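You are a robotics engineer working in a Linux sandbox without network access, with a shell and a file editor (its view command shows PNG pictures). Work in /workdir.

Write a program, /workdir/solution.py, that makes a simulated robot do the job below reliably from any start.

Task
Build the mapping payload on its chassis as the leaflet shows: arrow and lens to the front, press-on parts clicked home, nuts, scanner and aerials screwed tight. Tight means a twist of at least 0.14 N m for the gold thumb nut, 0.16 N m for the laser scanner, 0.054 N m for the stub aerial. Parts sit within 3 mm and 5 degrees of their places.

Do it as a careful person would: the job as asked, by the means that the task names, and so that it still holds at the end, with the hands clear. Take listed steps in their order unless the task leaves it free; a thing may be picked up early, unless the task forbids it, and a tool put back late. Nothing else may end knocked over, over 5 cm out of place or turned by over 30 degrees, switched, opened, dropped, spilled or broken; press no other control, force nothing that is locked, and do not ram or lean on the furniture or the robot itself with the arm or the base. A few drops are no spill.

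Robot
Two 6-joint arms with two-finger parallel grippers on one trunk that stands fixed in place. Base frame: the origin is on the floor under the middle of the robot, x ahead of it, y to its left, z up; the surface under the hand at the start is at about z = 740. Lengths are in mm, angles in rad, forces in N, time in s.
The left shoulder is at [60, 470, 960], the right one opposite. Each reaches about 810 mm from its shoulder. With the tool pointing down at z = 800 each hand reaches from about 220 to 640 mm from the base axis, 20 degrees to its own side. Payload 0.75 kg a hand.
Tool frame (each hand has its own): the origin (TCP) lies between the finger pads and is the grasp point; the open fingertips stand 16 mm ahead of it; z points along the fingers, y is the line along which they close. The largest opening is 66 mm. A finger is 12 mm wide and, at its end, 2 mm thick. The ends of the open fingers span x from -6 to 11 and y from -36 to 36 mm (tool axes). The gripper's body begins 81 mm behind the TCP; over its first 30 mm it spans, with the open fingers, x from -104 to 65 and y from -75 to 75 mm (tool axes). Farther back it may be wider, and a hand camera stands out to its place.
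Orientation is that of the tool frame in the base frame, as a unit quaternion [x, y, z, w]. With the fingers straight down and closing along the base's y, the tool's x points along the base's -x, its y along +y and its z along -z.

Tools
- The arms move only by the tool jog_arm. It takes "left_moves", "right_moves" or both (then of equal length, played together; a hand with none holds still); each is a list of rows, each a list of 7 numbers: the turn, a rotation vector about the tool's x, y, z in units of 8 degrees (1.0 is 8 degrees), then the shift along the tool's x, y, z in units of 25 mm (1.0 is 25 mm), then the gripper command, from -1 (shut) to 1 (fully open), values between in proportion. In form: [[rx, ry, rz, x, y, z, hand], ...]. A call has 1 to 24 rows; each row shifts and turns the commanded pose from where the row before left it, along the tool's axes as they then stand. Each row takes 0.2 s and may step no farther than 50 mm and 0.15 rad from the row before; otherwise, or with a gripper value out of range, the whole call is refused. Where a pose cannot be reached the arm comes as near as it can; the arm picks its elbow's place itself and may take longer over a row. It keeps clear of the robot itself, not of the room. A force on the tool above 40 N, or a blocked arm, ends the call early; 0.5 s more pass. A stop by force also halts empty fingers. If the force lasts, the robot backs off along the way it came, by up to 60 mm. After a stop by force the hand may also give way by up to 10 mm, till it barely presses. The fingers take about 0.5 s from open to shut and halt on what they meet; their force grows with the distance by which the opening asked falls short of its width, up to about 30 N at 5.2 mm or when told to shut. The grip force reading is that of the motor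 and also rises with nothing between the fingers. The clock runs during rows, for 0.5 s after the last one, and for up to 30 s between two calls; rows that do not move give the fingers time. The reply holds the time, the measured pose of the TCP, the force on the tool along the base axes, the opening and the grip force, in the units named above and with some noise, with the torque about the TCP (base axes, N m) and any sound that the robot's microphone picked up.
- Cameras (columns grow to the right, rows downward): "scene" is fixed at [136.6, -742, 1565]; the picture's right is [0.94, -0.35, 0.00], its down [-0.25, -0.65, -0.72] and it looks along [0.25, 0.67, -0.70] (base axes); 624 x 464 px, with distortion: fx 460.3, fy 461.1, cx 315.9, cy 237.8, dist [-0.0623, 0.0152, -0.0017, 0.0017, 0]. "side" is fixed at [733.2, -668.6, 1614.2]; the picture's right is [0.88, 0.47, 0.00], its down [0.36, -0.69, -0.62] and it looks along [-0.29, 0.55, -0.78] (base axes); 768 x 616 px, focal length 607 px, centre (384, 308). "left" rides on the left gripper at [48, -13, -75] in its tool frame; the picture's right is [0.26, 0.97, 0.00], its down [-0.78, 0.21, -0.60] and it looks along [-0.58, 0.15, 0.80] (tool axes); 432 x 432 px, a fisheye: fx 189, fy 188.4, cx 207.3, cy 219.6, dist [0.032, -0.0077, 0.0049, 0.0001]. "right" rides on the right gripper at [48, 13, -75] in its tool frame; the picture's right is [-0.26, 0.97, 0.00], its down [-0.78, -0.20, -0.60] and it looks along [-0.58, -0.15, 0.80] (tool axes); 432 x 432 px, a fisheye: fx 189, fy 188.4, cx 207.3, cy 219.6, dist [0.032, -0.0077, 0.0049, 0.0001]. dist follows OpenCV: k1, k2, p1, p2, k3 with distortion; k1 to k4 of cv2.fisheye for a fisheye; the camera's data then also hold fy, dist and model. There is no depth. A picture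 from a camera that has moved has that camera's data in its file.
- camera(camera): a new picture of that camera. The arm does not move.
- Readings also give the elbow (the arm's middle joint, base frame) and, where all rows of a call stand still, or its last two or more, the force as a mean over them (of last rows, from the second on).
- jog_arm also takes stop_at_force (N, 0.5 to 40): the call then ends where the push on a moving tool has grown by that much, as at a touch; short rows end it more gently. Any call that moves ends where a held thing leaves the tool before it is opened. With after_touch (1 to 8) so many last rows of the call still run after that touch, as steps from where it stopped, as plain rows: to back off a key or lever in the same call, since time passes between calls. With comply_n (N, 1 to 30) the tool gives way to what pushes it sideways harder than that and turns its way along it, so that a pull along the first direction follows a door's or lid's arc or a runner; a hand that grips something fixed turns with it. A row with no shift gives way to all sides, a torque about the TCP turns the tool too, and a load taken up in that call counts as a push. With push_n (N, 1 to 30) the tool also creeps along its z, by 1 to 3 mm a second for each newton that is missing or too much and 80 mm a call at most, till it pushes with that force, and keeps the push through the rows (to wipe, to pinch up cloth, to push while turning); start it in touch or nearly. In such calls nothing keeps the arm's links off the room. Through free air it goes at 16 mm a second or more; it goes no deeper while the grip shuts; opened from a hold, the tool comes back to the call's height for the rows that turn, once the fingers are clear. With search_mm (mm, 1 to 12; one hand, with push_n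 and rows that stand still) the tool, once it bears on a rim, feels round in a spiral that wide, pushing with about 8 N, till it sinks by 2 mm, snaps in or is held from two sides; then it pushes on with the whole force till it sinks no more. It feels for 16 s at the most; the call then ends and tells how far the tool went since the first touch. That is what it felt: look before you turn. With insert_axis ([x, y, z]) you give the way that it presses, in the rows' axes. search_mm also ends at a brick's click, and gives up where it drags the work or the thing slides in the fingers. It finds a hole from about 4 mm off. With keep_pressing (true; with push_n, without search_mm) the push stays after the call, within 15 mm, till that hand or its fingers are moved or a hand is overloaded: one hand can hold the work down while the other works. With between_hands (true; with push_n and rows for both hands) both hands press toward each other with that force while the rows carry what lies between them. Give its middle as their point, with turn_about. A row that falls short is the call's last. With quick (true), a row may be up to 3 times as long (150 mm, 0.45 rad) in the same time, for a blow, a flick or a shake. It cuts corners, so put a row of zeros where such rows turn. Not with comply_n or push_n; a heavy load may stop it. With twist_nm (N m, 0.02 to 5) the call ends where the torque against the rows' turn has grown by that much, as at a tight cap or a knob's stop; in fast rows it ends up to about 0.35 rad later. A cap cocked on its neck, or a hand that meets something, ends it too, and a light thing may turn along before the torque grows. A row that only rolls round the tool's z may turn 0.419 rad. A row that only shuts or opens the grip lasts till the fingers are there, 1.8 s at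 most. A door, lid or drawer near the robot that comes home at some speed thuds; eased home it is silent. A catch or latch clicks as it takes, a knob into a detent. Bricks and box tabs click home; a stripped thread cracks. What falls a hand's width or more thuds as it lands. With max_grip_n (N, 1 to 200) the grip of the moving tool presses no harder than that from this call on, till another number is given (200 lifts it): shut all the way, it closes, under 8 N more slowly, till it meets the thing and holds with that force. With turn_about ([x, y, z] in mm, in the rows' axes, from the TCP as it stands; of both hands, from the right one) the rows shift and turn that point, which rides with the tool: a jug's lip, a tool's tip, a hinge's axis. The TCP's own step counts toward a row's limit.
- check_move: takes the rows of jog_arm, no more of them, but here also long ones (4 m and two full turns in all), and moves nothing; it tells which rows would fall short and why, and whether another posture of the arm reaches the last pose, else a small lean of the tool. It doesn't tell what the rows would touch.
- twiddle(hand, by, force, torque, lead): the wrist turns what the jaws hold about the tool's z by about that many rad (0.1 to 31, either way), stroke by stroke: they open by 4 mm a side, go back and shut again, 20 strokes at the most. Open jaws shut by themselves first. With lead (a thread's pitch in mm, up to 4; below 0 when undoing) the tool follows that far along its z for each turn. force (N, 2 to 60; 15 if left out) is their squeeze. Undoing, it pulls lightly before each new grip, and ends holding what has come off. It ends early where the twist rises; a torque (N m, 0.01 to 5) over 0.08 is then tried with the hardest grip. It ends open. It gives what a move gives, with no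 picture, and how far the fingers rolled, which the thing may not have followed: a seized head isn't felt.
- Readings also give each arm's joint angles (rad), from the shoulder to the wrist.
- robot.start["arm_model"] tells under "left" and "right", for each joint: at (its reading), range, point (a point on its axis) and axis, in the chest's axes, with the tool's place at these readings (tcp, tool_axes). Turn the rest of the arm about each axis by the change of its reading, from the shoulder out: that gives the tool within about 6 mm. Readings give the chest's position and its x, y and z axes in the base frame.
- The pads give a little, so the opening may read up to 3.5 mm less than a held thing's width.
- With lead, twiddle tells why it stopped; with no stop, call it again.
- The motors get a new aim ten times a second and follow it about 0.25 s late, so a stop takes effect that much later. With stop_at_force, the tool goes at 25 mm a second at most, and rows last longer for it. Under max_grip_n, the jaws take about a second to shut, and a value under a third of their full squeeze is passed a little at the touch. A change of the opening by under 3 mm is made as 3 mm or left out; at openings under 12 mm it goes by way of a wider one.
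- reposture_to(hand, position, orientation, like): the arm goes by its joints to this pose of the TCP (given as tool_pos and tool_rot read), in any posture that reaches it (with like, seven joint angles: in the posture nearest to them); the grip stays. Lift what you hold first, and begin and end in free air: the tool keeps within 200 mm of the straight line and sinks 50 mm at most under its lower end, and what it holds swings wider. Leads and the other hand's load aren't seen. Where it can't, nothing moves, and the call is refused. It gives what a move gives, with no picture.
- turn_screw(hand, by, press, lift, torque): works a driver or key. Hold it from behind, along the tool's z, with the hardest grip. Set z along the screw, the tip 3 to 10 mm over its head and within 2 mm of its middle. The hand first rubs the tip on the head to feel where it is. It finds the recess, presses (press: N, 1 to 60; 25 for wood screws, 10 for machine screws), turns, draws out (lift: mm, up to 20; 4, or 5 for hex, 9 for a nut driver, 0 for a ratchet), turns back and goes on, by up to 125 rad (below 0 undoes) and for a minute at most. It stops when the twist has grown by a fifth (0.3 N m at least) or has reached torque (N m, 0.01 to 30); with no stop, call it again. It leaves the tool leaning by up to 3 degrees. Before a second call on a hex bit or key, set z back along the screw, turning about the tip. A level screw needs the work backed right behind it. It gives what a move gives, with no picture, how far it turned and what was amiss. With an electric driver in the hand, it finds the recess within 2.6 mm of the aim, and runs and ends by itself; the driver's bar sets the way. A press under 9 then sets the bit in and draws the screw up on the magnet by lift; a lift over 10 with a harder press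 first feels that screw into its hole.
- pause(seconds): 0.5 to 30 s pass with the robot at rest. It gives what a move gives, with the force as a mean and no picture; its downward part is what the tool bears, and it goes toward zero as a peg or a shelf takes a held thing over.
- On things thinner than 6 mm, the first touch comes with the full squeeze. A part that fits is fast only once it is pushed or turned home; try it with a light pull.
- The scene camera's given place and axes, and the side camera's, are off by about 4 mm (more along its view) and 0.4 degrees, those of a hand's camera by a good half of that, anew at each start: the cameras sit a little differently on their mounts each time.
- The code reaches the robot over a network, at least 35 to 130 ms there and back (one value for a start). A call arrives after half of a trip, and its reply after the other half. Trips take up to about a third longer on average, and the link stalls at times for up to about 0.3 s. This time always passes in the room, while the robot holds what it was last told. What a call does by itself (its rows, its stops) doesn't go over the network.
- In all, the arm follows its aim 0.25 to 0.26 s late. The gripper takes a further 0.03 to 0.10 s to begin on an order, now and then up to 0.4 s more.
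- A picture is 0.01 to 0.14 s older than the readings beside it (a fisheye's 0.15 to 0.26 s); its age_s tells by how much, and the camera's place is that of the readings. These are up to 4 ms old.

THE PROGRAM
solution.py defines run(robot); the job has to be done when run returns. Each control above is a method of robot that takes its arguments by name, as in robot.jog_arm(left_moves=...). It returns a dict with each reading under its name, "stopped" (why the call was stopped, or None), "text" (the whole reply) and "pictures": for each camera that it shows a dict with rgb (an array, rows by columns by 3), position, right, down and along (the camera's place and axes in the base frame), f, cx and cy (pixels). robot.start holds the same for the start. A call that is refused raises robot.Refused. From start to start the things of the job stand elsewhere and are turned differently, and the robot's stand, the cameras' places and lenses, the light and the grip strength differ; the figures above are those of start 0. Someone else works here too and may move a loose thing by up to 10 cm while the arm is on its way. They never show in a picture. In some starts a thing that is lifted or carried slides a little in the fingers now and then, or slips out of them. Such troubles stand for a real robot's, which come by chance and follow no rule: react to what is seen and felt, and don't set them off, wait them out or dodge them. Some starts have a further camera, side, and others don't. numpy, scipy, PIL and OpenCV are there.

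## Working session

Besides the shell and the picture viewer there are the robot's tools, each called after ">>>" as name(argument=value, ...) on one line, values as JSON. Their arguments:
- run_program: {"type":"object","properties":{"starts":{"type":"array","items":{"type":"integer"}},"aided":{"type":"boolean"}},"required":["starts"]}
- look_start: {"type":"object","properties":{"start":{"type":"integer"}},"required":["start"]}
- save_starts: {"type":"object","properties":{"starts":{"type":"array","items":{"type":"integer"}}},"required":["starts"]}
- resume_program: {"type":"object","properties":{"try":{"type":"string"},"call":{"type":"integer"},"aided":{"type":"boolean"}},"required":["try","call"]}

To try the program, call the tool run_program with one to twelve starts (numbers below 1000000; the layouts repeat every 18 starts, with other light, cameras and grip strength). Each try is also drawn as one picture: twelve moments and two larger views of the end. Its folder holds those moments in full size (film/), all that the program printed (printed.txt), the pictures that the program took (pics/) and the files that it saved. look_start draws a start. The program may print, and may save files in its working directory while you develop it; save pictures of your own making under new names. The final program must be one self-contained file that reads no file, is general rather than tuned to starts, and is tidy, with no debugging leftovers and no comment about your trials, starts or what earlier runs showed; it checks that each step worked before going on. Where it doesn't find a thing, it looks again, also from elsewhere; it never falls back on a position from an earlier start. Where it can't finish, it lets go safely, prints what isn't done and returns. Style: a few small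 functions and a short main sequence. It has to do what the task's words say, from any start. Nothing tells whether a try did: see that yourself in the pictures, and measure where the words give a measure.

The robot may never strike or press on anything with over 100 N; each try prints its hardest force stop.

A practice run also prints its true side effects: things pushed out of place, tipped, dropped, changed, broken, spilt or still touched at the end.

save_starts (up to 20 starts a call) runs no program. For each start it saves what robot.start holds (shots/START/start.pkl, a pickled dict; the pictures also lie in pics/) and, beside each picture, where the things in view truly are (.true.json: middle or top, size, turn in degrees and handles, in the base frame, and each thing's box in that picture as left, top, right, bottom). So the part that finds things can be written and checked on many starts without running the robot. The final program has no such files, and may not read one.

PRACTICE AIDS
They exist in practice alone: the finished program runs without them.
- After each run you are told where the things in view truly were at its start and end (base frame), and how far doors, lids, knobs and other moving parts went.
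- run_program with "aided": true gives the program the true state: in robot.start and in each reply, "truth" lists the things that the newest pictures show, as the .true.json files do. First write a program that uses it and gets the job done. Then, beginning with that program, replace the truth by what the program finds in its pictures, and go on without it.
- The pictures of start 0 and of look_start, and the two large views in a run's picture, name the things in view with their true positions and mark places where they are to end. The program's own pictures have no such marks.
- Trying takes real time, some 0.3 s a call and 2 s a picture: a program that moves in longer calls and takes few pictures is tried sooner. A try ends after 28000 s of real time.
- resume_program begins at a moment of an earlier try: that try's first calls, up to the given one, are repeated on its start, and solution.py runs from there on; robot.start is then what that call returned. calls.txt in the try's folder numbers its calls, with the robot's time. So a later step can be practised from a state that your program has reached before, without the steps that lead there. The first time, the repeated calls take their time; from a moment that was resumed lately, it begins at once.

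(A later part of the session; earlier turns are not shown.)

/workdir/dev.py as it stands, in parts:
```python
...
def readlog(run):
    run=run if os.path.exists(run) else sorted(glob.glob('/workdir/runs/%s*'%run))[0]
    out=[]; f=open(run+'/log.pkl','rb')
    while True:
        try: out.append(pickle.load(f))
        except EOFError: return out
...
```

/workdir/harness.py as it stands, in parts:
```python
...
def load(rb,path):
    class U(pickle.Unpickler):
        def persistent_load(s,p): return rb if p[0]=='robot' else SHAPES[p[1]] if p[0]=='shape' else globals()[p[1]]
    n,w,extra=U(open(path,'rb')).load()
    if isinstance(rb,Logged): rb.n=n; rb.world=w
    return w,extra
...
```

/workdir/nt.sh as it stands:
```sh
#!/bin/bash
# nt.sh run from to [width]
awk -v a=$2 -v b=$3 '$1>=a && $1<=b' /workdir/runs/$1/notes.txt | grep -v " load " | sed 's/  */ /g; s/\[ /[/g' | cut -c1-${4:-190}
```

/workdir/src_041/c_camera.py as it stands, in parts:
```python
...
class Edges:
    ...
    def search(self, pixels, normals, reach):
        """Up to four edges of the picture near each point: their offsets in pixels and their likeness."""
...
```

View /workdir/runs/042_start74/film.png

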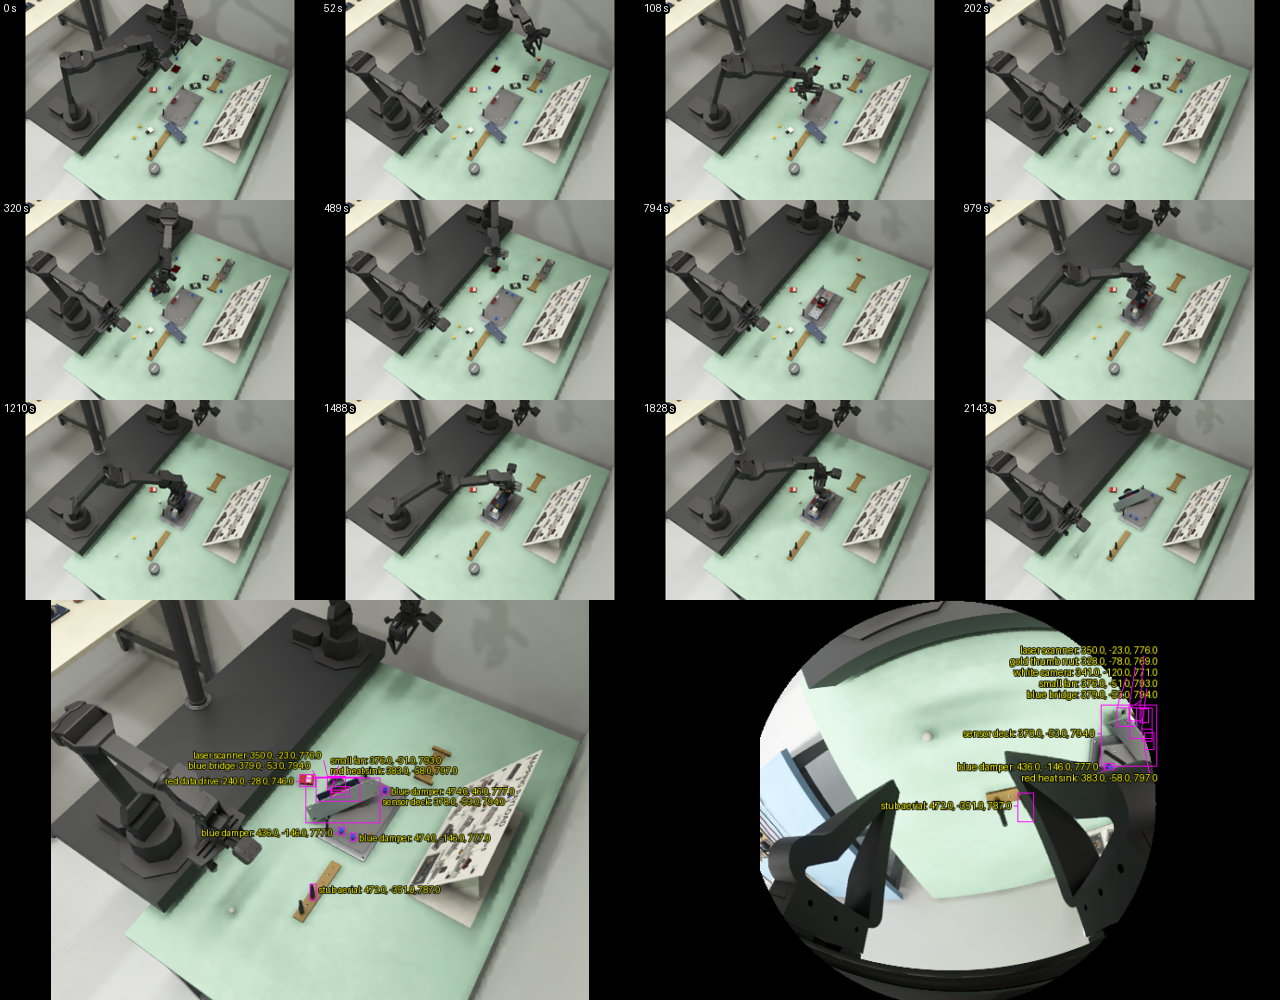

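```bash
cd /workdir && python3 jl.py 042_start74 1143 1152 | cut -c1-220; cat jl.py; cat > sz.py <<'EOF'
import glob,sys,re,numpy as np
rows={}
for b in sys.argv[1:]:
  for run in sorted(glob.glob('/workdir/runs/%s_*'%b)):
    step=-1; first=True
    for l in open(run+'/notes.txt'):
        m=re.search(r'CHECKPOINT step(\d+)',l)
        if m: step=int(m.group(1)); first=True
        if ' stroke ' in l:
            v=[float(x) for x in re.findall(r'-?\d+\.?\d*',l.split('stroke')[1])]
            kind='nut' if step in(11,12) else 'scanner' if step==13 else 'aerial'
            rows.setdefault(kind,[]).append((run.split('/')[-1],int(l.split()[0]),first,v)); first=False
for k,r in rows.items():
    a=np.array([x[3][:13] for x in r]); f=np.array([x[2] for x in r])
    print(k,len(r),'dz pct',np.percentile(a[:,5],[1,5,25,50,75,95,99]).round(1),'first',np.percentile(a[f,5],[0,25,50,75,100]).round(1),'dxy',np.percentile(np.hypot(a[:,3],a[:,4]),[50,95,99]).round(1))
    for x in sorted(r,key=lambda x:-x[3][5])[:8]: print('   ',x[0],x[1],x[2],x[3])
EOF
python3 sz.py 040 042
```

```text
1143 1791.3 1 j [ 0.834  0.904  0.688 -0.056  1.545 -2.398] j-aim [ 5  5  9  1 -6  1] pos [453.2 -52.5 893.3] F [-13 -12   0] gap 54.5 
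1144 1792.3 2 j [ 0.836  0.904  0.688 -0.056  1.545 -2.398] j-aim [ 5  6 -6 -3 11 -1] pos [453.2 -52.5 893.2] F [-2 -2  7] gap 54.4 
1145 1793.7 4 j [ 0.836  0.902  0.691 -0.058  1.541 -2.398] j-aim [ 5 -6 -5 -5  7 -1] pos [453.5 -52.4 893.1] F [ 6  8 17] gap 54.4 
1147 1799.5 24 j [ 0.81   1.11   0.255 -0.003  1.819  0.436] j-aim [    7   218  -367   -11   237 -1320] pos [460.6 -49.8 901.2] F [-5 -5 -5] gap 54.4 
1148 1802.5 12 j [0.806 0.935 0.613 0.014 1.588 1.752] j-aim [ 3 43 -9  5  6 -4] pos [457.7 -50.5 897.5] F [14 16  4] gap 54.4 
1150 1804.5 2 j [0.806 0.935 0.613 0.014 1.588 1.754] j-aim [ 0 37  2  0  5  2] pos [457.8 -50.5 897.7] F [6 6 0] gap 64.4 
1151 1809.9 24 j [ 0.82   0.97   0.562 -0.012  1.623 -1.073] j-aim [  -3   68  -23    8    1 1333] pos [455.8 -48.3 892. ] F [ 3  2 -2] gap 64.4 
1152 1812.9 12 j [ 0.822  0.951  0.586 -0.019  1.628 -2.403] j-aim [-1 49  0  1  6  3] pos [453.4 -52.  896.2] F [-4 -3 -4] gap 64.6 
from dev import *
log=readlog(sys.argv[1]); a,b=int(sys.argv[2]),int(sys.argv[3]); np.set_printoptions(precision=3)
for r in log:
    if a<=r['n']<=b and r['what']=='jog_arm':
        side=[k for k in r['args'] if k.endswith('moves')][0].split('_')[0]; rp=r['reply']
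        sg=np.array([1]*6 if side=='right' else [-1,1,1,-1,1,-1]); j=np.delete(rp[side+'_joint angles'],2)*sg
        print(r['n'],'%.1f'%rp['clock'],len(r['args'][side+'_moves']),'j',j,'j-aim',np.int32((j-r['aims'][side])*1e3),'pos',np.array(rp[side+'_tool_pos']).round(1),'F',np.int32(rp[side+'_force']),'gap',rp[side+'_finger_gap'],rp.get('heard') or '')
nut 1316 dz pct [-2.2 -1.5 -0.9 -0.7 -0.4 -0.1  0.1] first [-2.7 -0.8 -0.6 -0.2  0.2] dxy [0.7 1.7 2.2]
    042_start74 797 False [6.33, 0.12, 0.08, -0.79, 0.24, 0.64, -0.09, -0.08, 0.38, -3.7, -4.6, -6.0, 17.6]
    042_start86 841 False [6.04, 0.18, 0.16, 0.22, 0.1, 0.4, -0.04, 0.01, 0.87, 16.0, 12.3, 2.9, 17.7]
    040_start84 926 False [6.11, 0.23, 0.19, -0.23, -0.16, 0.39, 0.04, -0.07, 1.22, 12.1, 10.8, 4.0, 17.6]
    040_start84 925 False [6.07, 0.15, 0.11, -0.13, -0.2, 0.35, 0.09, -0.05, 0.64, 14.2, 10.4, 3.3, 17.6]
    040_start81 1064 False [6.07, 0.14, 0.11, 0.35, 0.36, 0.29, 0.04, -0.02, 0.94, -9.2, 6.7, 4.5, 17.9]
    042_start86 842 False [6.07, 0.27, 0.25, 0.3, -0.02, 0.29, 0.22, -0.11, 1.09, 15.6, 12.4, 1.6, 17.7]
    042_start76 696 True [0.29, 0.06, 0.01, -0.77, -1.04, 0.2, -0.19, -0.3, 0.34, -8.8, 7.3, 3.4, 17.7]
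    042_start85 1149 False [6.07, 0.43, 0.41, -0.4, -0.05, 0.2, -0.13, -0.38, 1.69, 10.1, 10.8, 3.0, 17.9]
scanner 359 dz pct [-9.5 -4.7 -1.7 -1.2 -0.8 -0.3  0. ] first [-1.7 -1.2 -0.9 -0.6  4.9] dxy [0.8 2.2 3.4]
    042_start74 1148 True [0.67, 0.02, -0.03, -1.9, 3.4, 4.92, 0.53, -0.36, 0.63, 14.5, 16.4, 4.9, 54.4]
    042_start77 1139 False [2.98, 0.29, 0.23, -2.17, -0.23, 1.31, -0.28, 0.39, 1.61, -8.3, -9.2, -2.9, 55.1]
    040_start81 1159 False [0.42, -0.06, -0.11, 0.83, 0.03, 0.14, 0.04, -0.06, 0.14, -11.5, 9.4, 1.1, 55.2]
    040_start84 1197 True [0.21, -0.09, -0.14, 0.34, -0.18, 0.11, 0.03, -0.16, 0.2, -8.9, -11.4, 3.1, 54.9]
    040_start81 1164 False [0.62, -0.01, -0.06, 0.84, 0.68, -0.01, 0.12, -0.09, 0.37, -10.3, 9.4, 1.7, 54.9]
    042_start71 1332 False [2.95, 0.08, 0.14, -0.36, -0.06, -0.01, -0.02, -0.03, 0.82, 12.9, 8.4, 3.7, 54.9]
    042_start71 1333 False [2.99, 0.22, 0.28, -0.43, 0.05, -0.05, -0.11, -0.4, 1.18, 10.7, 7.3, 3.3, 54.9]
    040_start81 1198 False [1.67, -0.04, -0.02, 1.28, 0.8, -0.07, 0.18, -0.12, -0.05, -11.0, 10.2, 3.2, 55.2]
aerial 1167 dz pct [-1.1 -0.8 -0.5 -0.3 -0.1  0.2  0.4] first [-1.3 -0.5 -0.1  0.1 14. ] dxy [0.7 1.6 2.5]
    040_start78 1677 True [0.25, 0.01, -0.04, -0.34, 1.96, 13.98, 0.72, -0.71, 0.31, -22.8, -19.6, -8.4, 7.8]
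    040_start81 1773 False [3.23, 0.04, 0.08, -0.2, 0.54, 0.76, 0.14, -0.42, 0.51, -12.3, -12.4, 5.9, 8.4]
    040_start81 1774 False [3.25, 0.01, 0.05, -0.0, 0.73, 0.75, 0.14, -0.57, 0.46, -12.3, -12.0, 4.8, 8.4]
    040_start81 1477 True [0.21, -0.04, -0.09, 1.1, -0.27, 0.59, -0.1, -0.19, 0.21, -12.2, 7.3, 4.5, 8.4]
    040_start81 1772 False [3.2, 0.14, 0.18, -0.11, 0.49, 0.55, 0.02, -0.4, 0.42, 14.6, 12.4, 1.3, 8.4]
    042_start86 1671 False [4.53, 0.03, -0.02, 0.28, -2.33, 0.51, -0.52, 0.36, 0.72, -12.0, 8.7, 6.5, 7.8]
    042_start86 1669 False [4.46, -0.06, -0.11, -0.31, -0.42, 0.49, -0.42, 0.17, 0.34, 14.2, -11.7, -4.1, 7.5]
    042_start86 1672 False [4.56, 0.02, -0.03, -0.35, -2.64, 0.49, -0.66, -0.0, 0.66, -11.8, 6.3, 5.3, 7.8]
```

```bash
cd /workdir && ./nt.sh 042_start60 1600 1690 200 | grep -v stroke | head -70; python3 jl.py 042_start60 1640 1690 | cut -c1-200 | head -40; python3 jl.py 040_start78 1673 1679 | cut -c1-200
```

```text
1600 2405s settle [-1.17 -0.7 -4.55]
1602 2407s settle [-0.29 -0.87 -0.94]
1610 2421s look 0.59 0.45 [-0.23 -0.14 2.26] TRUE [513 62 810] d[-3 -128 1] yaw 142(-127) tilt 0(0) foot 771
1610 2421s settle [-1.06 0.6 5.03]
1612 2422s settle [-0.54 -0.96 -9.5 ]
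1614 2424s settle [-1.09 -0.27 -5.11]
1616 2426s settle [-1.54 -1.74 -11.69]
1618 2428s settle [-2.67 -2.06 -15.61]
1620 2429s settle [-1.82 -1.99 -5.97]
1622 2431s settle [-1.45 -1.5 -6.14]
1624 2433s settle [-1.94 -1.6 -12.44]
1626 2434s settle [-0.73 -0.69 -4.24]
1628 2436s SETBACK the fingers do not get round the aerial 
1636 2449s inspect aerial 0.79 TRUE [513 62 810] d[-3 -127 0] yaw 142(129) tilt 0(1) foot 771
1642 2460s SETBACK the right arm was held up 
1650 2471s inspect aerial 0.75 TRUE [513 62 810] d[-3 -126 -1] yaw 142(128) tilt 0(1) foot 771
1656 2482s settle [-2.24 -3.05 3.89]
1658 2483s settle [-1.63 -0.51 7.09]
1660 2485s settle [0.08 0.08 14.4 ]
1662 2487s settle [-3.67 -3.65 -2.2 ]
1664 2488s settle [-4.48 -4.35 1.81]
1666 2490s settle [-3.38 -3.62 2.38]
1668 2492s settle [-3.68 -4.39 -2.42]
1670 2493s settle [-1.88 -0.44 19.33]
1672 2495s settle [-1.3 -0.78 20.46]
1674 2496s SETBACK the fingers do not get round the aerial 
1675 2499s ** None stopped in row 12 (right hand): the force on the tool passed its limit at 40 N (the readings are from after the stop); the commanded pose is now the m
1677 2505s SETBACK the right arm was held up 
1680 2510s SETBACK the right arm was held up 
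1683 2514s SETBACK the right arm was held up 
1686 2519s SETBACK the right arm was held up 
1689 2524s SETBACK the right arm was held up 
1640 2458.2 10 j [ 0.696  1.196  0.23   0.126  1.634 -0.855] j-aim [ -2 -18  52  -1 -21   1] pos [515.1 -56.9 860.1] F [0 0 2] gap 18.1 
1642 2460.3 7 j [ 0.695  1.192  0.25   0.126  1.606 -0.885] j-aim [  1 -50  73  -4 -28  -3] pos [517.6 -55.6 857. ] F [-6 -5  4] gap 18.1 
1643 2462.8 10 j [ 0.695  1.066  0.307  0.124  1.684 -0.883] j-aim [  1  -9 130  -3 -65  -8] pos [506.4 -65.8 914.1] F [ 4  5 -2] gap 18.1 
1645 2466.3 10 j [ 0.639  0.775  0.88   0.187  1.267 -0.51 ] j-aim [ 3 54 -6 -5 10 -1] pos [516.9 -86.4 916. ] F [12  9  0] gap 18.1 
1646 2467.6 2 j [ 0.637  0.773  0.885  0.192  1.264 -0.51 ] j-aim [ 1 52 -1  0  7 -1] pos [516.7 -86.6 916.3] F [15 10  1] gap 65.9 
1649 2470.7 8 j [ 0.588  0.656  1.304  0.45   0.763 -0.757] j-aim [ 0 28  1 -1  4 -3] pos [521.  -90.4 877.3] F [7 5 0] gap 65.9 
1652 2476.9 18 j [ 0.695  1.136  0.319  0.136  1.724 -1.073] j-aim [ -3  -3  35   0 -15  -3] pos [494.  -73.5 869.2] F [-9 -8  0] gap 17.9 
1654 2479.6 10 j [ 0.698  1.208  0.222  0.127  1.648 -1.084] j-aim [ -2 -13  44  -2 -16  -4] pos [512.1 -57.4 855.8] F [0 0 1] gap 17.9 
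1656 2481.7 7 j [ 0.695  1.18   0.339  0.131  1.573 -1.107] j-aim [  1 -70 161  -2 -75 -10] pos [511.7 -60.  837.1] F [-12 -10   0] gap 17.9 
1675 2499.4 13 j [ 0.689  1.161  0.309  0.129  1.642 -1.105] j-aim [  -5   18  150   -9 -128  -13] pos [509.1 -66.5 857.2] F [-6 -6  0] gap 22.4 
1677 2504.8 20 j [ 0.593  0.703  1.285  0.447  0.768 -0.749] j-aim [ 2 12  0 -3  1  2] pos [519.6 -88.1 856.3] F [3 3 2] gap 18.3 
1678 2507.0 8 j [ 0.593  0.679  1.168  0.389  0.948 -0.661] j-aim [ 1 52 11 -7  1  3] pos [519.1 -86.8 898.9] F [ 0 -1 -5] gap 18.3 
1680 2509.5 5 j [ 0.593  0.709  1.281  0.443  0.775 -0.749] j-aim [ 0 18 -4 -7  8  2] pos [518.4 -88.7 853.1] F [5 3 2] gap 18.3 
1681 2511.7 8 j [ 0.593  0.686  1.161  0.387  0.958 -0.661] j-aim [-2 53  5 -6  3  4] pos [517.9 -86.4 896.2] F [-1 -1 -5] gap 18.3 
1683 2514.2 5 j [ 0.593  0.71   1.281  0.442  0.773 -0.747] j-aim [ 2 19 -4 -8  6  4] pos [518.9 -88.4 853.2] F [5 4 2] gap 18.3 
1684 2516.4 8 j [ 0.593  0.682  1.168  0.386  0.949 -0.661] j-aim [ 0 49 13 -7 -2  3] pos [518.8 -87.3 895.9] F [-1 -1 -6] gap 18.3 
1686 2518.9 5 j [ 0.592  0.71   1.285  0.443  0.773 -0.75 ] j-aim [-1 19  0 -7  6  1] pos [518.4 -89.4 851.8] F [5 3 1] gap 18.3 
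1687 2521.1 8 j [ 0.592  0.684  1.175  0.394  0.948 -0.67 ] j-aim [-2 52 15  0 -3 -3] pos [516.7 -87.2 893.2] F [-1  0 -4] gap 18.3 
1689 2523.6 5 j [ 0.593  0.71   1.283  0.447  0.766 -0.747] j-aim [ 0 19 -2 -3  0  4] pos [519.5 -88.4 852.4] F [2 0 1] gap 18.3 
1690 2525.7 8 j [ 0.595  0.684  1.173  0.391  0.939 -0.656] j-aim [ 0 51 14 -5 -5  6] pos [518.  -85.6 894.1] F [-1  0 -5] gap 18.3 
1673 2501.7 1 j [ 0.709  1.161  0.375  0.093  1.536 -0.817] j-aim [  0 -34  89   0 -45  -4] pos [513.3 -57.8 836.6] F [-13 -11   3] gap 8.4 
1674 2503.0 3 j [ 0.707  1.152  0.396  0.093  1.524 -0.815] j-aim [  1  60 -21  -1  26   6] pos [513.3 -57.9 836.7] F [11  8  1] gap 8.4 
1675 2504.4 4 j [ 0.707  1.129  0.44   0.093  1.497 -0.817] j-aim [ 1 26 19  0  0  4] pos [513.  -58.3 836.6] F [10 10  5] gap 8.4 
1677 2508.4 16 j [0.73  1.176 0.298 0.003 1.592 0.77 ] j-aim [  0 -51  61   2 -21  -3] pos [516.6 -60.4 849.7] F [-22 -19  -8] gap 7.8 
1679 2510.5 2 j [0.73  1.175 0.291 0.005 1.593 0.77 ] j-aim [ 0 30  0  3  3  0] pos [517.5 -59.8 853.1] F [4 4 0] gap 18.6 
```

View /workdir/runs/042_start60/film.png

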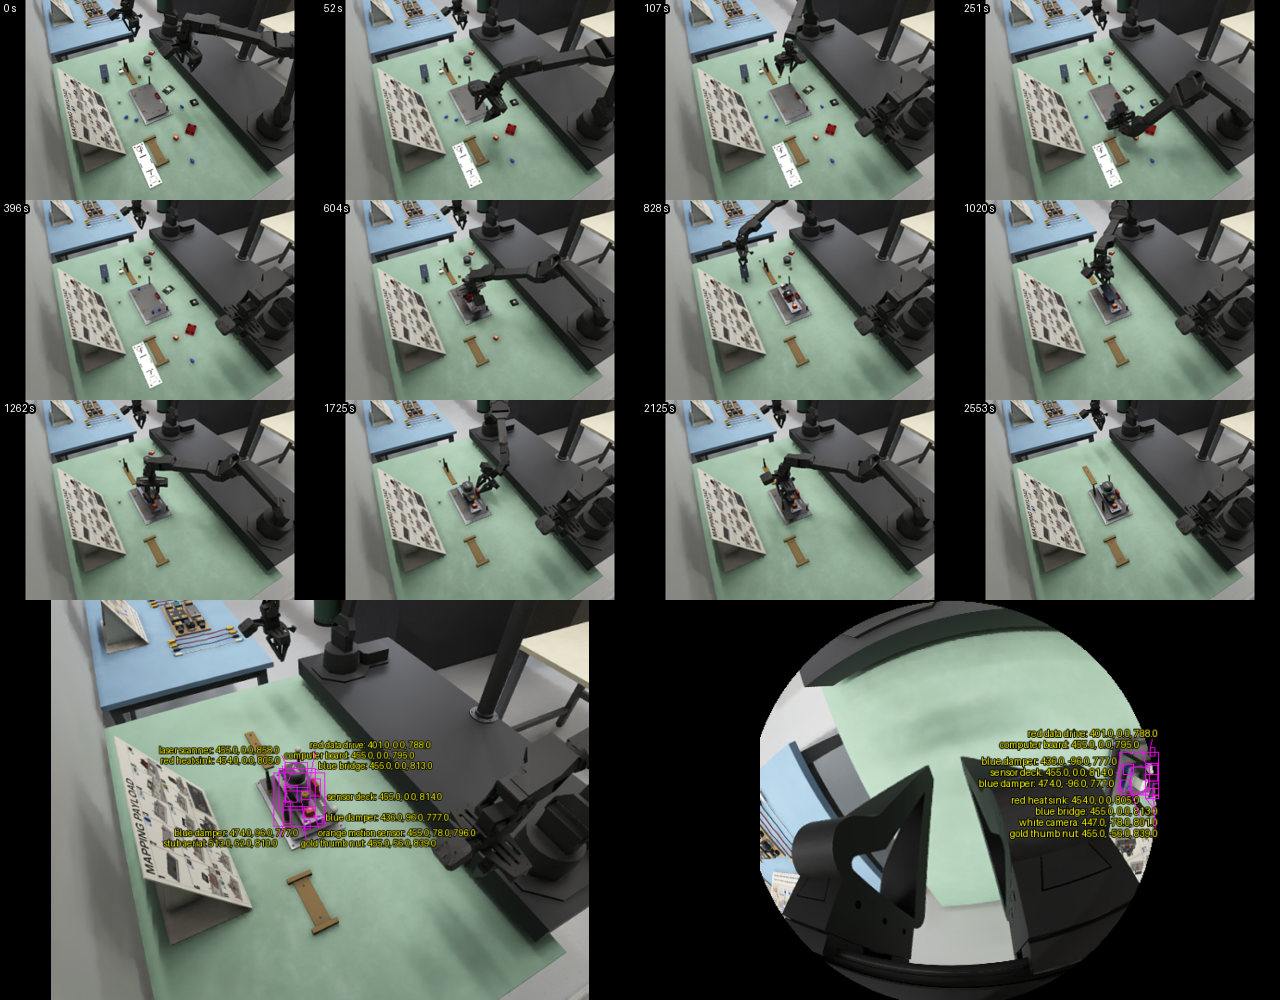

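```bash
cd /workdir && cat dev.py | head -40; cat > el.py <<'EOF'
from dev import *
import glob,re
for b in sys.argv[1:]:
  for run in sorted(glob.glob('/workdir/runs/%s_*'%b)):
    log=readlog(run.split('/')[-1]); step=-1; d={}; sb={}
    for r in log:
        if r['what']=='note':
            m=re.search(r'CHECKPOINT step(\d+)',r['text'])
            if m: step=int(m.group(1))
            if 'SETBACK' in r['text']: sb[step]=sb.get(step,0)+1
            if r['text'].startswith('stroke') or r['text'].startswith('settle'): d.setdefault(step,[]).append(last)
        elif r['what'] in('jog_arm','reposture_to'):
            side=r['args'].get('hand') or [k for k in r['args'] if k.endswith('moves')][0].split('_')[0]; rp=r['reply']
            last=rp[side+'_joint angles'][3]
    print(run.split('/')[-1],' '.join('%d:%.2f%s'%(s,min(v),'!'*min(sb.get(s,0),3)) for s,v in d.items() if s in(11,12,13,17,18) or min(v)<0.55))
EOF
python3 el.py 040 042
```

```text
"""Loads the source parts into one namespace for offline work."""
import os,glob,pickle,json,sys,time
os.environ['OMP_NUM_THREADS']=os.environ['OPENBLAS_NUM_THREADS']='1'
for _f in sorted(glob.glob('/workdir/src/[a-y]_*.py')): exec(compile(open(_f).read(),_f,'exec'))
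np.set_printoptions(precision=2,suppress=True,linewidth=200)
from plot import grid,panel
def overlay(pic,items,T,half,n=400,raw=False,label=''):
    """items: list of (points in base, colour)"""
    eye=pic.pose[:3,3]; z=np.array(T,float)-eye; d=norm(z); z/=d; x=np.cross(z,UP)
    if norm(x)<.2: x=-pic.pose[:3,0]-z*(z@-pic.pose[:3,0])
    x=unit(x); y=np.cross(z,x); f=n/2/half*d
    g=(np.stack(np.meshgrid(np.arange(n),np.arange(n)),-1)-n/2+.5)/f
    uv=pic.project(eye+100*(z+g[...,:1]*x+g[...,1:]*y)).astype(np.float32)
    im=cv2.remap(pic.rgb,uv,None,cv2.INTER_CUBIC); im=(255*np.clip(im/255,0,1)**.75).astype(np.uint8)[...,::-1].copy()
    for P,col in items:
        if not len(P): continue
        q=(np.asarray(P)-eye)@np.c_[x,y,z]; q=q[q[:,2]>1]; u=q[:,:2]/q[:,2:]*f+n/2-.5
        for a in u[np.abs(u).max(1)<5000]: cv2.circle(im,(int(round(a[0]*16)),int(round(a[1]*16))),12,col,-1,cv2.LINE_AA,4)
    cv2.putText(im,str(label),(3,14),0,.45,(0,255,255)); return im
def raw(pic,items=(),k=2,label=''):
    im=cv2.resize((255*np.clip(pic.rgb/255,0,1)**.75).astype(np.uint8)[...,::-1].copy(),None,fx=k,fy=k,interpolation=cv2.INTER_CUBIC)
    for P,col in items:
        if len(P):
            for a in (pic.project(np.asarray(P))+.5)*k-.5: cv2.circle(im,(int(round(a[0]*16)),int(round(a[1]*16))),12,col,-1,cv2.LINE_AA,4)
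    cv2.putText(im,str(label),(3,14),0,.45,(0,255,255)); return im
exec(compile(open('/workdir/harness.py').read(),'harness.py','exec'))
def readlog(run):
    run=run if os.path.exists(run) else sorted(glob.glob('/workdir/runs/%s*'%run))[0]
    out=[]; f=open(run+'/log.pkl','rb')
    while True:
        try: out.append(pickle.load(f))
        except EOFError: return out
def shapeof(k): return SHAPES.get(k)
def fitview(log,i,half=None,n=330,bare=False):
    """overlay of fit record i: red = before, green = after"""
    r=log[i]; c=[x for x in log[:i] if x['what']=='camera'][-1]; pic=Picture(c['reply']['pictures'][r['side']]); pic.balance([(shapeof(k),p) for k,p in r['things']])
    items=[]
    for col,cam,T in (((0,0,255),r['cam0'],r['before']),((0,255,0),r['cam'],r['after'])):
        sc=[(shapeof(k),p) for k,p in r['things'] if shapeof(k)]+[(fingers_shape(round(r['gap']*2)/2),r['tool'])]
        ix=r['index'] if r['index']>=0 else len(sc)-1
040_start78 11:0.76! 12:0.81 13:0.53 17:0.64 18:0.30!
040_start79 11:1.05 12:0.55 13:0.62 17:0.75 18:0.55
040_start81 11:0.67 12:0.37 13:0.56 17:0.68 18:0.52
040_start82 
040_start83 11:1.40 12:1.00 13:1.19 17:0.37 18:1.18
040_start84 11:0.52 12:0.57 13:0.64 17:0.84 18:0.65
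040_start88 11:0.46 12:0.59 13:0.65 17:0.63 18:0.51
040_start89 11:0.53 12:0.50 13:0.76 17:0.65 18:0.60
040_start90 11:0.40 12:0.50 13:0.69 17:0.42 18:0.60
040_start91 11:0.77 12:0.68 13:0.65 17:0.39 18:0.44
040_start92 
040_start93 11:0.84 12:0.77 13:0.50 17:0.45! 18:0.58
042_start60 11:0.81 12:0.72 13:0.55 17:0.66! 18:0.29!!!
042_start63 
042_start64 
042_start71 11:0.58 12:0.41 13:0.52 17:0.57 18:0.57
042_start72 11:0.58 12:0.45 13:0.69 17:0.46 18:0.76
042_start74 11:1.04 12:0.59 13:0.49!!!
042_start76 11:0.62 12:0.58 13:0.65 17:0.80 18:0.52
042_start77 11:0.57 12:1.12 13:0.64 17:0.42! 18:0.79
042_start80 11:0.56 12:1.05 13:0.51 17:0.67 18:0.56
042_start85 11:1.08! 12:0.52 13:0.59 17:0.69 18:0.69
042_start86 11:0.61 12:0.48 13:0.74 17:0.33!!! 18:0.58
042_start87 11:1.10 12:0.50 13:0.57 17:0.70 18:0.72
```

```bash
cd /workdir && ./nt.sh 042_start63 80 420 200 | grep -v "sweep\|land\|push\|sink \|look " | head -90
```

```text
94 146s found leaflet 0.77 [723.93 38.65 740. ]
94 146s found bridge 0.96 [317.35 -365.88 740. ]
94 146s found deck 0.71 [597.83 329.25 756.41]
94 146s found scanner 0.97 [455.45 -360. 740. ]
94 146s found board 0.97 [497.81 256.19 740. ]
94 146s found fan 1.28 [452.82 340. 740. ]
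94 146s found drive 0.79 [710.17 -184. 746. ]
94 146s found motion sensor 0.84 [302.7 81.28 740. ]
94 146s found camera 0.91 [371.2 -70.15 751. ]
94 146s found aerial 0.72 [524.09 -256. 747.69]
94 146s found aerial 0.70 [524.09 -308. 747.63]
94 146s found damper 0.95 [378.04 390.74 748. ]
94 146s found damper 0.85 [647.84 121.44 748. ]
94 146s found damper 0.76 [699.17 238.71 748. ]
94 146s found damper 0.73 [728.27 300.54 748. ]
94 146s found nut 0.89 [359.06 -160. 740. ]
94 146s found nut 0.73 [497.9 -178.94 740. ]
94 146s found marker 0.76 [298. -113.05 740. ]
94 146s found marker 0.75 [383.75 32. 740. ]
94 146s stock chassis [506.46 46.01 787.99] 
94 146s stock rack [523.29 -228.61 743.73] 
94 146s stock cradle [605.93 329.97 746.46] 
94 146s stock leaflet [839.14 32.83 872.68] 
94 146s stock bridge [317.99 -367.6 766.37] TRUE [319 -365 767] d[-1 -3 -1] yaw 96(-0) tilt 0(1) foot 740
94 146s stock deck [602.08 330.27 783.78] TRUE [600 335 783] d[2 -5 1] yaw -90(-0) tilt 0(1) foot 752
94 146s stock scanner [455.72 -360.83 765.48] TRUE [456 -357 766] d[0 -4 -1] yaw -62(-28) tilt 0(0) foot 740
94 146s stock board [499.83 256.51 748.08] TRUE [497 260 748] d[3 -3 0] yaw 143(-0) tilt 0(0) foot 740
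94 146s stock fan [453.62 337.47 745.21] TRUE [450 341 746] d[4 -4 -1] yaw -70(0) tilt 0(0) foot 740
94 146s stock drive [688.3 -184.03 746.08] TRUE [687 -179 746] d[1 -5 0] yaw -94(-1) tilt 90(90) foot 740
94 146s stock motion sensor [302.99 81.16 749.73] TRUE [301 84 750] d[2 -3 0] yaw -80(1) tilt 0(0) foot 740
94 146s stock camera [386.18 -61.16 751.1 ] TRUE [386 -58 751] d[0 -3 0] yaw 80(6) tilt 90(90) foot 740
94 146s stock aerial [523.39 -255.42 785.24] TRUE [522 -251 787] d[1 -4 -2] yaw -90(3) tilt 0(0) foot 748
94 146s stock aerial [522.37 -306.84 786.28] TRUE [522 -251 787] d[0 -56 -1] yaw -90(1) tilt 0(0) foot 748
94 146s stock damper [367.82 389.51 748.09] TRUE [364 393 748] d[4 -3 0] yaw 20(-1) tilt 90(90) foot 740
94 146s stock damper [648.39 131.71 747.96] TRUE [646 136 748] d[2 -4 0] yaw -92(1) tilt 90(90) foot 740
94 146s stock damper [690.86 243.23 748.06] TRUE [688 249 748] d[3 -6 0] yaw -25(-1) tilt 90(90) foot 740
94 146s stock damper [718.74 305.33 748.02] TRUE [720 309 748] d[-1 -4 0] yaw 157(177) tilt 90(90) foot 740
94 146s stock nut [357.95 -159.87 746.17] TRUE [358 -157 746] d[0 -3 0] yaw 63(-153) tilt 0(0) foot 740
94 146s stock nut [497.26 -179.71 746.18] TRUE [496 -176 746] d[1 -4 0] yaw -72(-18) tilt 0(0) foot 740
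94 146s stock marker [297.64 -110.73 750.39] 
94 146s stock marker [383.43 33.54 750.41] 
94 146s CHECKPOINT step0 call 94
103 191s inspect damper 1.00 TRUE [646 136 748] d[4 -6 0] yaw -92(-0) tilt 90(90) foot 740
103 191s PLAN damper 9.90 left False [0.49 -0.11 -0.87] [-0.48 -0.15 -0.87] [315.1 209.37 748.03] 0.00
110 204s settle [-0.53 0.2 0.34]
111 204s at damper left miss [-0.34 0.84 0.08]
114 206s held 0.53 [0.85 0.95 1.28 0.26 1.04 2.15] gap 17.20 of 22.61
122 224s set down [0.46 -0.33 -0.28 -0.05 -0.39 0.15]
126 228s lies 0.71 TRUE [316 201 748] d[4 -2 0] yaw -153(-91) tilt 90(90) foot 738
126 228s PLAN damper 3.51 left True [-0.19 0.38 -0.91] [0.23 -0.88 -0.42] [526.39 141.98 766.11] 1.00
132 236s settle [-0.21 0.56 -0.15]
133 236s at damper left miss [-0.06 0.77 -0.41]
136 239s held 0.64 [-0.03 0.2 0.85 0.08 -0.39 0.07] gap 11.50 of 16
155 261s ** snap 
159 265s misfit 2.32 -0.03 TRUE [524 146 777] d[4 -7 0] yaw 119(75) tilt 0(1) foot 766
160 265s CHECKPOINT step1 call 160
168 278s inspect damper 0.99 TRUE [688 249 748] d[6 -7 0] yaw -25(0) tilt 90(90) foot 740
168 278s PLAN damper 9.59 left False [0.55 -0.15 -0.82] [-0.15 -0.55 -0.82] [315.54 190.41 748.01] 0.00
174 286s settle [-0.32 -0.32 0.29]
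175 286s at damper left miss [-0.02 0.56 -0.05]
178 290s held 0.50 [-3.45 0.61 1.8 -2.37 -5.47 -6.15] gap 11.00 of 15.97
184 300s set down [-0.61 0.76 -0.17 -0.35 0.11 -0.01]
188 304s lies 0.64 TRUE [316 204 748] d[4 -3 0] yaw 157(90) tilt 90(90) foot 738
188 304s PLAN damper 3.54 left True [-0.19 -0.46 -0.87] [-0. -0.87 -0.5 ] [489.5 141.55 766.14] 1.00
195 318s settle [-1.17 -0.21 0.53]
196 318s at damper left miss [-0.63 0.45 0.32]
199 321s held 0.70 [0.62 0.05 0.92 -0.1 -0.55 -0.13] gap 11.30 of 16
218 344s ** snap 
222 348s misfit 1.40 0.19 TRUE [486 146 777] d[3 -6 0] yaw 74(105) tilt 0(1) foot 766
223 348s CHECKPOINT step2 call 223
231 362s inspect damper 0.99 TRUE [720 309 748] d[6 -6 0] yaw 157(-1) tilt 90(90) foot 740
231 362s PLAN damper 9.22 left False [0.59 -0.26 -0.77] [0.07 -0.64 -0.77] [298.84 10.51 748.07] -0.00
234 366s SETBACK the damper is not where it was 
242 377s inspect damper -0.04 TRUE [782 315 748] d[-62 -11 3] yaw 77(79) tilt 90(0) foot 738
251 386s search damper 160 0.83 [793.35 305.64 748. ]
257 394s inspect damper 0.94 TRUE [782 315 748] d[1 -5 0] yaw 77(-91) tilt 90(90) foot 738
257 394s SETBACK there is no way to grip the damper 
264 404s inspect damper 0.90 TRUE [782 315 748] d[1 -5 0] yaw 77(-92) tilt 90(90) foot 738
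264 404s PLAN damper 16.02 left False [0.82 -0.07 -0.57] [-0.74 -0.35 -0.57] [229.8 -2.8 748.04] 0.00
270 411s settle [-0.25 -1.15 -0.81]
271 411s at damper left miss [-0.28 -0.65 -1.38]
272 412s SETBACK the fingers missed the damper 
280 427s inspect damper 0.99 TRUE [364 393 748] d[7 -3 0] yaw 20(0) tilt 90(90) foot 740
280 427s PLAN damper 7.12 left False [-0. -0. -1.] [0. -0. -1.] [291.85 6.74 748.02] 0.00
287 438s settle [-1.6 -0.35 -0.88]
289 440s settle [3.13 -0.22 1.79]
291 442s settle [-1.78 1.04 -0.49]
293 443s settle [-0.03 -0.39 0.36]
294 443s at damper left miss [0.08 -0.03 -0.36]
297 447s held 0.58 [0.44 0.11 -0.06 0.12 2.07 -0.41] gap 11.50 of 16
```

```bash
cd /workdir && ./nt.sh 042_start64 80 140 200 | grep -v "found\|stock" | head -50; ./nt.sh 042_start64 640 690 200 | head -30; python3 jl.py 042_start64 85 115 | cut -c1-200
```

```text
102 190s inspect fan 1.28 TRUE [666 98 746] d[6 6 -1] yaw 88(-0) tilt 0(0) foot 740
102 190s PLAN room fan 24.76 left [0.6 -0.24 -0.77] [460. 280. 740.]
108 199s settle [3.37 0.18 4.06]
110 201s settle [0.84 -0. 5.79]
112 202s settle [1.68 -1.23 5.33]
114 204s settle [2.01 -0.33 5.28]
114 204s SETBACK the fingers do not get round the fan 
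121 214s inspect fan 1.28 TRUE [666 98 746] d[6 6 -1] yaw 88(-0) tilt 0(0) foot 740
121 214s PLAN room fan 24.47 left [0.6 -0.24 -0.77] [460. 280. 740.]
127 222s settle [2.45 0.04 4.87]
129 224s settle [1.53 -0.87 6.19]
131 226s settle [1.58 3.35 0.4 ]
133 228s settle [1.12 -1.85 6.03]
135 230s settle [2.2 0.37 4.71]
137 232s settle [2.75 -1.36 5.36]
137 232s SETBACK the fingers do not get round the fan 
138 234s CHECKPOINT step0 call 138
641 908s look 0.66 0.34 0.57 [0.2 -0.01 1.54] TRUE [555 0 805] d[6 5 1] yaw -90(0) tilt 0(1) foot 796
641 908s misfit 0.27 1.99 TRUE [555 0 805] d[6 5 1] yaw -90(0) tilt 0(1) foot 796
642 908s look 0.66 0.34 0.56 [0.15 -0.25 0.31] TRUE [555 0 805] d[6 5 0] yaw -90(0) tilt 0(0) foot 796
642 908s CHECKPOINT step7 call 642
649 919s inspect fan 1.28 TRUE [666 98 746] d[7 5 -1] yaw 88(0) tilt 0(0) foot 740
649 919s PLAN fan 28.15 left False [0.6 -0.37 -0.71] [0.71 -0. -0.7 ] [460. 260. 740.] 1.00
655 928s settle [0.63 -1.13 3.38]
657 929s settle [1.17 0.25 3.24]
659 931s settle [0.82 -0.59 3.19]
661 933s settle [0.71 -1.07 3.32]
663 935s settle [0.57 -0.55 3.39]
665 937s settle [1.63 0.04 2.9 ]
667 938s settle [1.28 -0.73 3.1 ]
669 940s settle [0.89 0.05 2.91]
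671 942s settle [1.23 0.12 2.9 ]
673 944s SETBACK the fingers do not get round the fan 
680 953s inspect fan 1.23 TRUE [666 98 746] d[7 5 -1] yaw 88(0) tilt 0(0) foot 740
680 953s SETBACK there is no way to grip the fan 
687 964s inspect fan 1.24 TRUE [666 98 746] d[7 5 -1] yaw 88(0) tilt 0(0) foot 740
687 964s SETBACK there is no way to grip the fan 
86 135.2 14 j [ 0.639  0.033  1.84  -0.147  1.178  0.689] j-aim [-4  7 10  3  2 -5] pos [ 376.6 -268.3  971.5] F [-5 -4 -2] gap 65.9 
89 139.2 12 j [ 1.115  0.354  1.37  -0.112  1.431  1.14 ] j-aim [-4  4 10  2  2 -5] pos [279.4 -71.9 976.6] F [-4 -9 -3] gap 65.9 
92 144.0 16 j [ 0.555 -0.243  2.126 -0.037  1.307  0.562] j-aim [ 4 26 -7 -2  2  0] pos [ 285.9 -338.3  973.6] F [5 4 0] gap 65.9 
95 177.8 11 j [ 0.087 -0.33   2.262 -0.037  1.257  0.103] j-aim [ 3  0 -2 -2  5  5] pos [ 290.6 -456.6  957.8] F [1 1 4] gap 65.9 
97 184.1 24 j [-0.597  0.909  0.969  0.332  0.812 -0.707] j-aim [   9 -143  206   -1   -5   -8] pos [623.4 143.9 835.1] F [-11   8   0] gap 65.9 
98 185.9 6 j [-0.604  1.059  0.775  0.326  0.82  -0.693] j-aim [ 2  6 12 -7  2  5] pos [642.8 124.3 807.4] F [-13  10   1] gap 65.9 
101 190.2 14 j [-0.384  1.065  0.808 -0.616  0.74   0.911] j-aim [-4 57  2  7  3 -4] pos [667.1 140.7 815.7] F [17 -6 -5] gap 65.9 
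104 195.7 12 j [-0.555  1.107  0.789  0.147  0.569 -0.3  ] j-aim [  3   5  13 -13   5  16] pos [667.2 111.9 790.9] F [-8  6  3] gap 65.9 
106 197.3 4 j [-0.557  1.134  0.796  0.171  0.539 -0.323] j-aim [ 2  5  5 -7  1 12] pos [665.8 113.7 771.7] F [0 0 3] gap 65.9 
108 198.9 4 j [-0.552  1.161  0.766  0.164  0.534 -0.328] j-aim [ 0  8  0 -5  9 -2] pos [669.7 113.9 765.7] F [-12   8   5] gap 65.9 
115 206.6 9 j [-0.553  1.031  0.78   0.126  0.649 -0.274] j-aim [ 0 59  2 -3  8  1] pos [668.2 112.1 837.9] F [ 7 -5 -4] gap 65.9 
```

```bash
cd /workdir && ls shots; cat plall.sh; cat pl.py; python3 jl.py 042_start63 266 273 | cut -c1-200; python3 jl.py 042_start63 360 366 | cut -c1-200;  python3 fv.py 042_start63:271:damper 042_start63:364:damper 042_start64:102:fan 042_start64:107:fan half=60 2>&1 | tail -3
```

```text
0
1
10
11
12
13
14
15
16
17
18
19
2
20
21
22
23
24
25
26
27
28
29
3
30
31
32
33
34
35
36
37
38
39
4
40
41
42
43
44
45
46
47
48
49
5
50
51
52
53
54
55
56
57
6
7
8
9
#!/bin/bash
echo 032_start18 032_start19 029_start2 032_start21 032_start22 032_start41 032_start24 032_start25 029_start8 029_start9 032_start46 029_start11 032_start30 029_start13 032_start32 032_start33 029_start16 032_start35 | xargs -P2 -n3 python3 pl.py 2>&1 | sort -k1.2n
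"""offline planning through the whole job on surveyed worlds: pl.py run..."""
from sv2 import *
def lean(T): return np.degrees(np.arccos(-T[2,2]))
def stocked(run):
    f='v/w_%s.pkl'%run
    if not os.path.exists(f):
        w,pics=surveyed(run); take_stock(w,pics); w.robot=None
        class P(pickle.Pickler):
            def persistent_id(s,o):
                if isinstance(o,R): return ('robot',)
                if isinstance(o,Shape): return ('shape','nut')
                if isinstance(o,type) and o.__name__ in('World','Hand','Thing'): return ('class',o.__name__)
        with open(f,'wb') as g: P(g).dump((0,w,{}))
    return load(R(),f)[0]
if __name__=='__main__':
  for run in sys.argv[1:]:
    w=stocked(run); t0=time.time(); out=[]
    for st in JOB:
        base=next(p for p in w.things if p.kind==st.base); seat=base.pose@st.seat
        x=min([p for p in w.things if p.kind==st.kind and p not in w.built],key=lambda p:norm(p.centre-seat[:3,3]))
        g=(Turning if st.kind in THREADS else Station)(w,x,seat,8).check(); txt=''
        for _ in range(5):
            leg=plan(w,x,g); txt+='%s%.0f>%.0f '%(leg.take.hand.side[0],lean(leg.take.part@leg.take.grip.pose),lean(leg.put.part@leg.put.grip.pose))
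            if _==0: cost=leg.cost
            if leg.last or not np.isfinite(leg.cost): break
            x.place=leg.put.part
        if cost>float(os.environ.get('C',8.5)): out.append('%s(%.0f,%.0f) %s=%.0f'%(st.kind[:4],*x.pose[:2,3],txt if np.isfinite(cost) else '',cost))
        x.place=seat; w.built.append(x)
    print('L%d'%(int(run.split('start')[1])%18),'%.0fs'%(time.time()-t0),'; '.join(out),flush=True)
266 407.7 6 j [-0.271  1.101  0.948  0.838  0.232 -0.953] j-aim [ -4   7  10 -26   7  26] pos [762.1 311.5 787.8] F [-8  2  6] gap 29.9 
268 409.1 4 j [-0.269  1.122  0.944  0.911  0.222 -1.026] j-aim [ -3   7  12 -17   7  19] pos [762.2 312.9 777.1] F [-7  3  5] gap 29.9 
270 410.6 4 j [-0.271  1.15   0.93   0.967  0.213 -1.091] j-aim [  0  10   8 -27   8  25] pos [761.9 311.7 765.4] F [-7  2  6] gap 29.9 
272 411.8 2 j [-0.271  1.152  0.929  0.969  0.213 -1.091] j-aim [  0  12   7 -25   8  25] pos [762.2 311.5 765.3] F [-7  3  6] gap 0.0 
273 414.4 10 j [-0.271  1.004  0.979  0.654  0.283 -0.771] j-aim [  1  53   1 -18  -4  19] pos [760.5 310.5 833.1] F [ 9 -3 -5] gap 0.0 
361 540.3 4 j [-0.265  1.122  0.949  0.878  0.216 -0.981] j-aim [ -2   8  11 -18   9  23] pos [760.6 313.8 774.2] F [-8  2  6] gap 30.4 
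363 541.7 4 j [-0.264  1.148  0.937  0.958  0.199 -1.072] j-aim [-2  9 13 -6  3  9] pos [762.5 314.2 765.3] F [-6  2  6] gap 30.4 
365 543.0 2 j [-0.264  1.148  0.935  0.956  0.199 -1.072] j-aim [-2  9 11 -8  3  9] pos [762.7 314.1 765.6] F [-7  2  5] gap 0.0 
366 545.8 11 j [-0.264  1.     0.984  0.637  0.269 -0.754] j-aim [-2 51  6  4 -3 -4] pos [762.1 313.5 835.5] F [ 9 -3 -5] gap 0.0 
```

View /workdir/v/m.png

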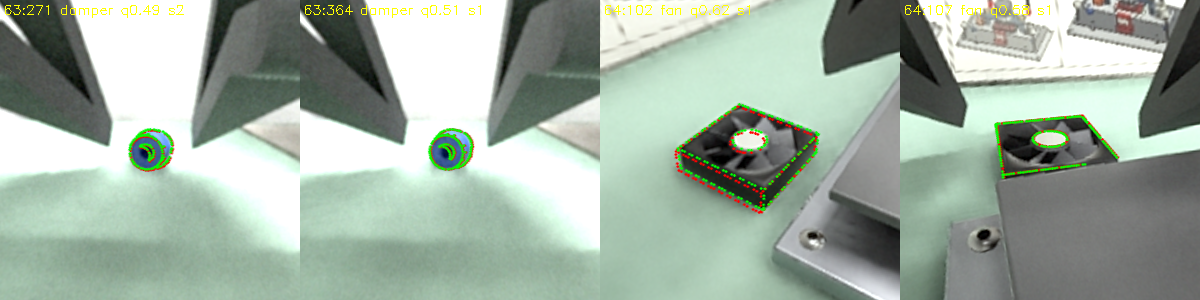

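```bash
cd /workdir && python3 - <<'EOF'
import json,glob,numpy as np
T={}
for s in range(58):
    d=json.load(open(glob.glob('shots/%d/**/*scene*.true.json'%s,recursive=True)[0]))
    d=d['things'] if isinstance(d,dict) else d
    T[s]=d
for s in (10,28,46,9,27,45):
    print(s,[(t['name'].split()[-1][:4],int(t['centre'][0]),int(t['centre'][1]),int(t['yaw'])) for t in T[s] if t['name'].split()[-1] in('fan','damper','drive','sink')])
EOF
```

```text
10 [('sink', 344, 228, 108), ('damp', 551, 333, 153), ('damp', 551, 471, 80), ('damp', 333, 453, 86), ('damp', 470, 173, 168), ('fan', 666, 98, 88), ('driv', 456, -197, 62)]
28 [('sink', 344, 228, 108), ('damp', 551, 333, 153), ('damp', 551, 471, 80), ('damp', 333, 453, 86), ('damp', 470, 173, 168), ('fan', 666, 98, 88), ('driv', 456, -197, 62)]
46 [('sink', 344, 228, 108), ('damp', 551, 333, 153), ('damp', 551, 471, 80), ('damp', 333, 453, 86), ('damp', 470, 172, 168), ('fan', 666, 98, 88), ('driv', 456, -197, 62)]
9 [('sink', 429, 576, -131), ('damp', 720, 309, 157), ('damp', 688, 249, -25), ('damp', 364, 393, 21), ('damp', 646, 136, -92), ('fan', 450, 342, -70), ('driv', 687, -179, -94)]
27 [('sink', 429, 576, -131), ('damp', 720, 309, 157), ('damp', 688, 249, -25), ('damp', 364, 393, 21), ('damp', 646, 136, -92), ('fan', 450, 342, -70), ('driv', 687, -179, -94)]
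45 [('sink', 429, 576, -131), ('damp', 720, 309, 157), ('damp', 688, 249, -25), ('damp', 364, 393, 21), ('damp', 646, 136, -92), ('fan', 450, 342, -70), ('driv', 687, -179, -94)]
```

```bash
cd /workdir && python3 - <<'EOF'
import pickle
s=pickle.load(open('shots/0/start.pkl','rb'))
for j in s['arm_model']['right']['joints'] if 'joints' in s['arm_model']['right'] else s['arm_model']['right']: print(j)
EOF
for r in runs/*start{10,28,46,82,64}; do [ -f $r/notes.txt ] && { echo $r; grep -a "fan" $r/notes.txt | grep -a "PLAN\|SETBACK\|at fan\|held" | cut -c1-170 | head -4; }; done
```

```text
at
range
point
axis
slides
tcp
tool_axes
runs/027_start10
runs/033_start10
484 812s PLAN fan 22.90 left False [ 0.61 -0.35 -0.71] [ 0.71  0.02 -0.7 ] [340. 120. 740.]
494 824s at fan left miss [1.05 0.35 0.59] q 0.53
497 828s SETBACK the fan lies askew in the fingers
513 854s PLAN fan 2.58 left True [-0.42 -0.48 -0.77] [ 0.64 -0.   -0.76] [561.29   6.   810.06]
runs/032_start46
runs/040_start82
102 185s PLAN room fan inf left [ 0.82 -0.03 -0.57] [560.59   4.88 809.84]
108 191s PLAN room fan inf left [ 0.82 -0.03 -0.57] [560.57   4.93 809.85]
runs/042_start64
102 190s PLAN room fan 24.76 left [ 0.6  -0.24 -0.77] [460. 280. 740.]
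114 204s SETBACK the fingers do not get round the fan 
121 214s PLAN room fan 24.47 left [ 0.6  -0.24 -0.77] [460. 280. 740.]
137 232s SETBACK the fingers do not get round the fan 
```

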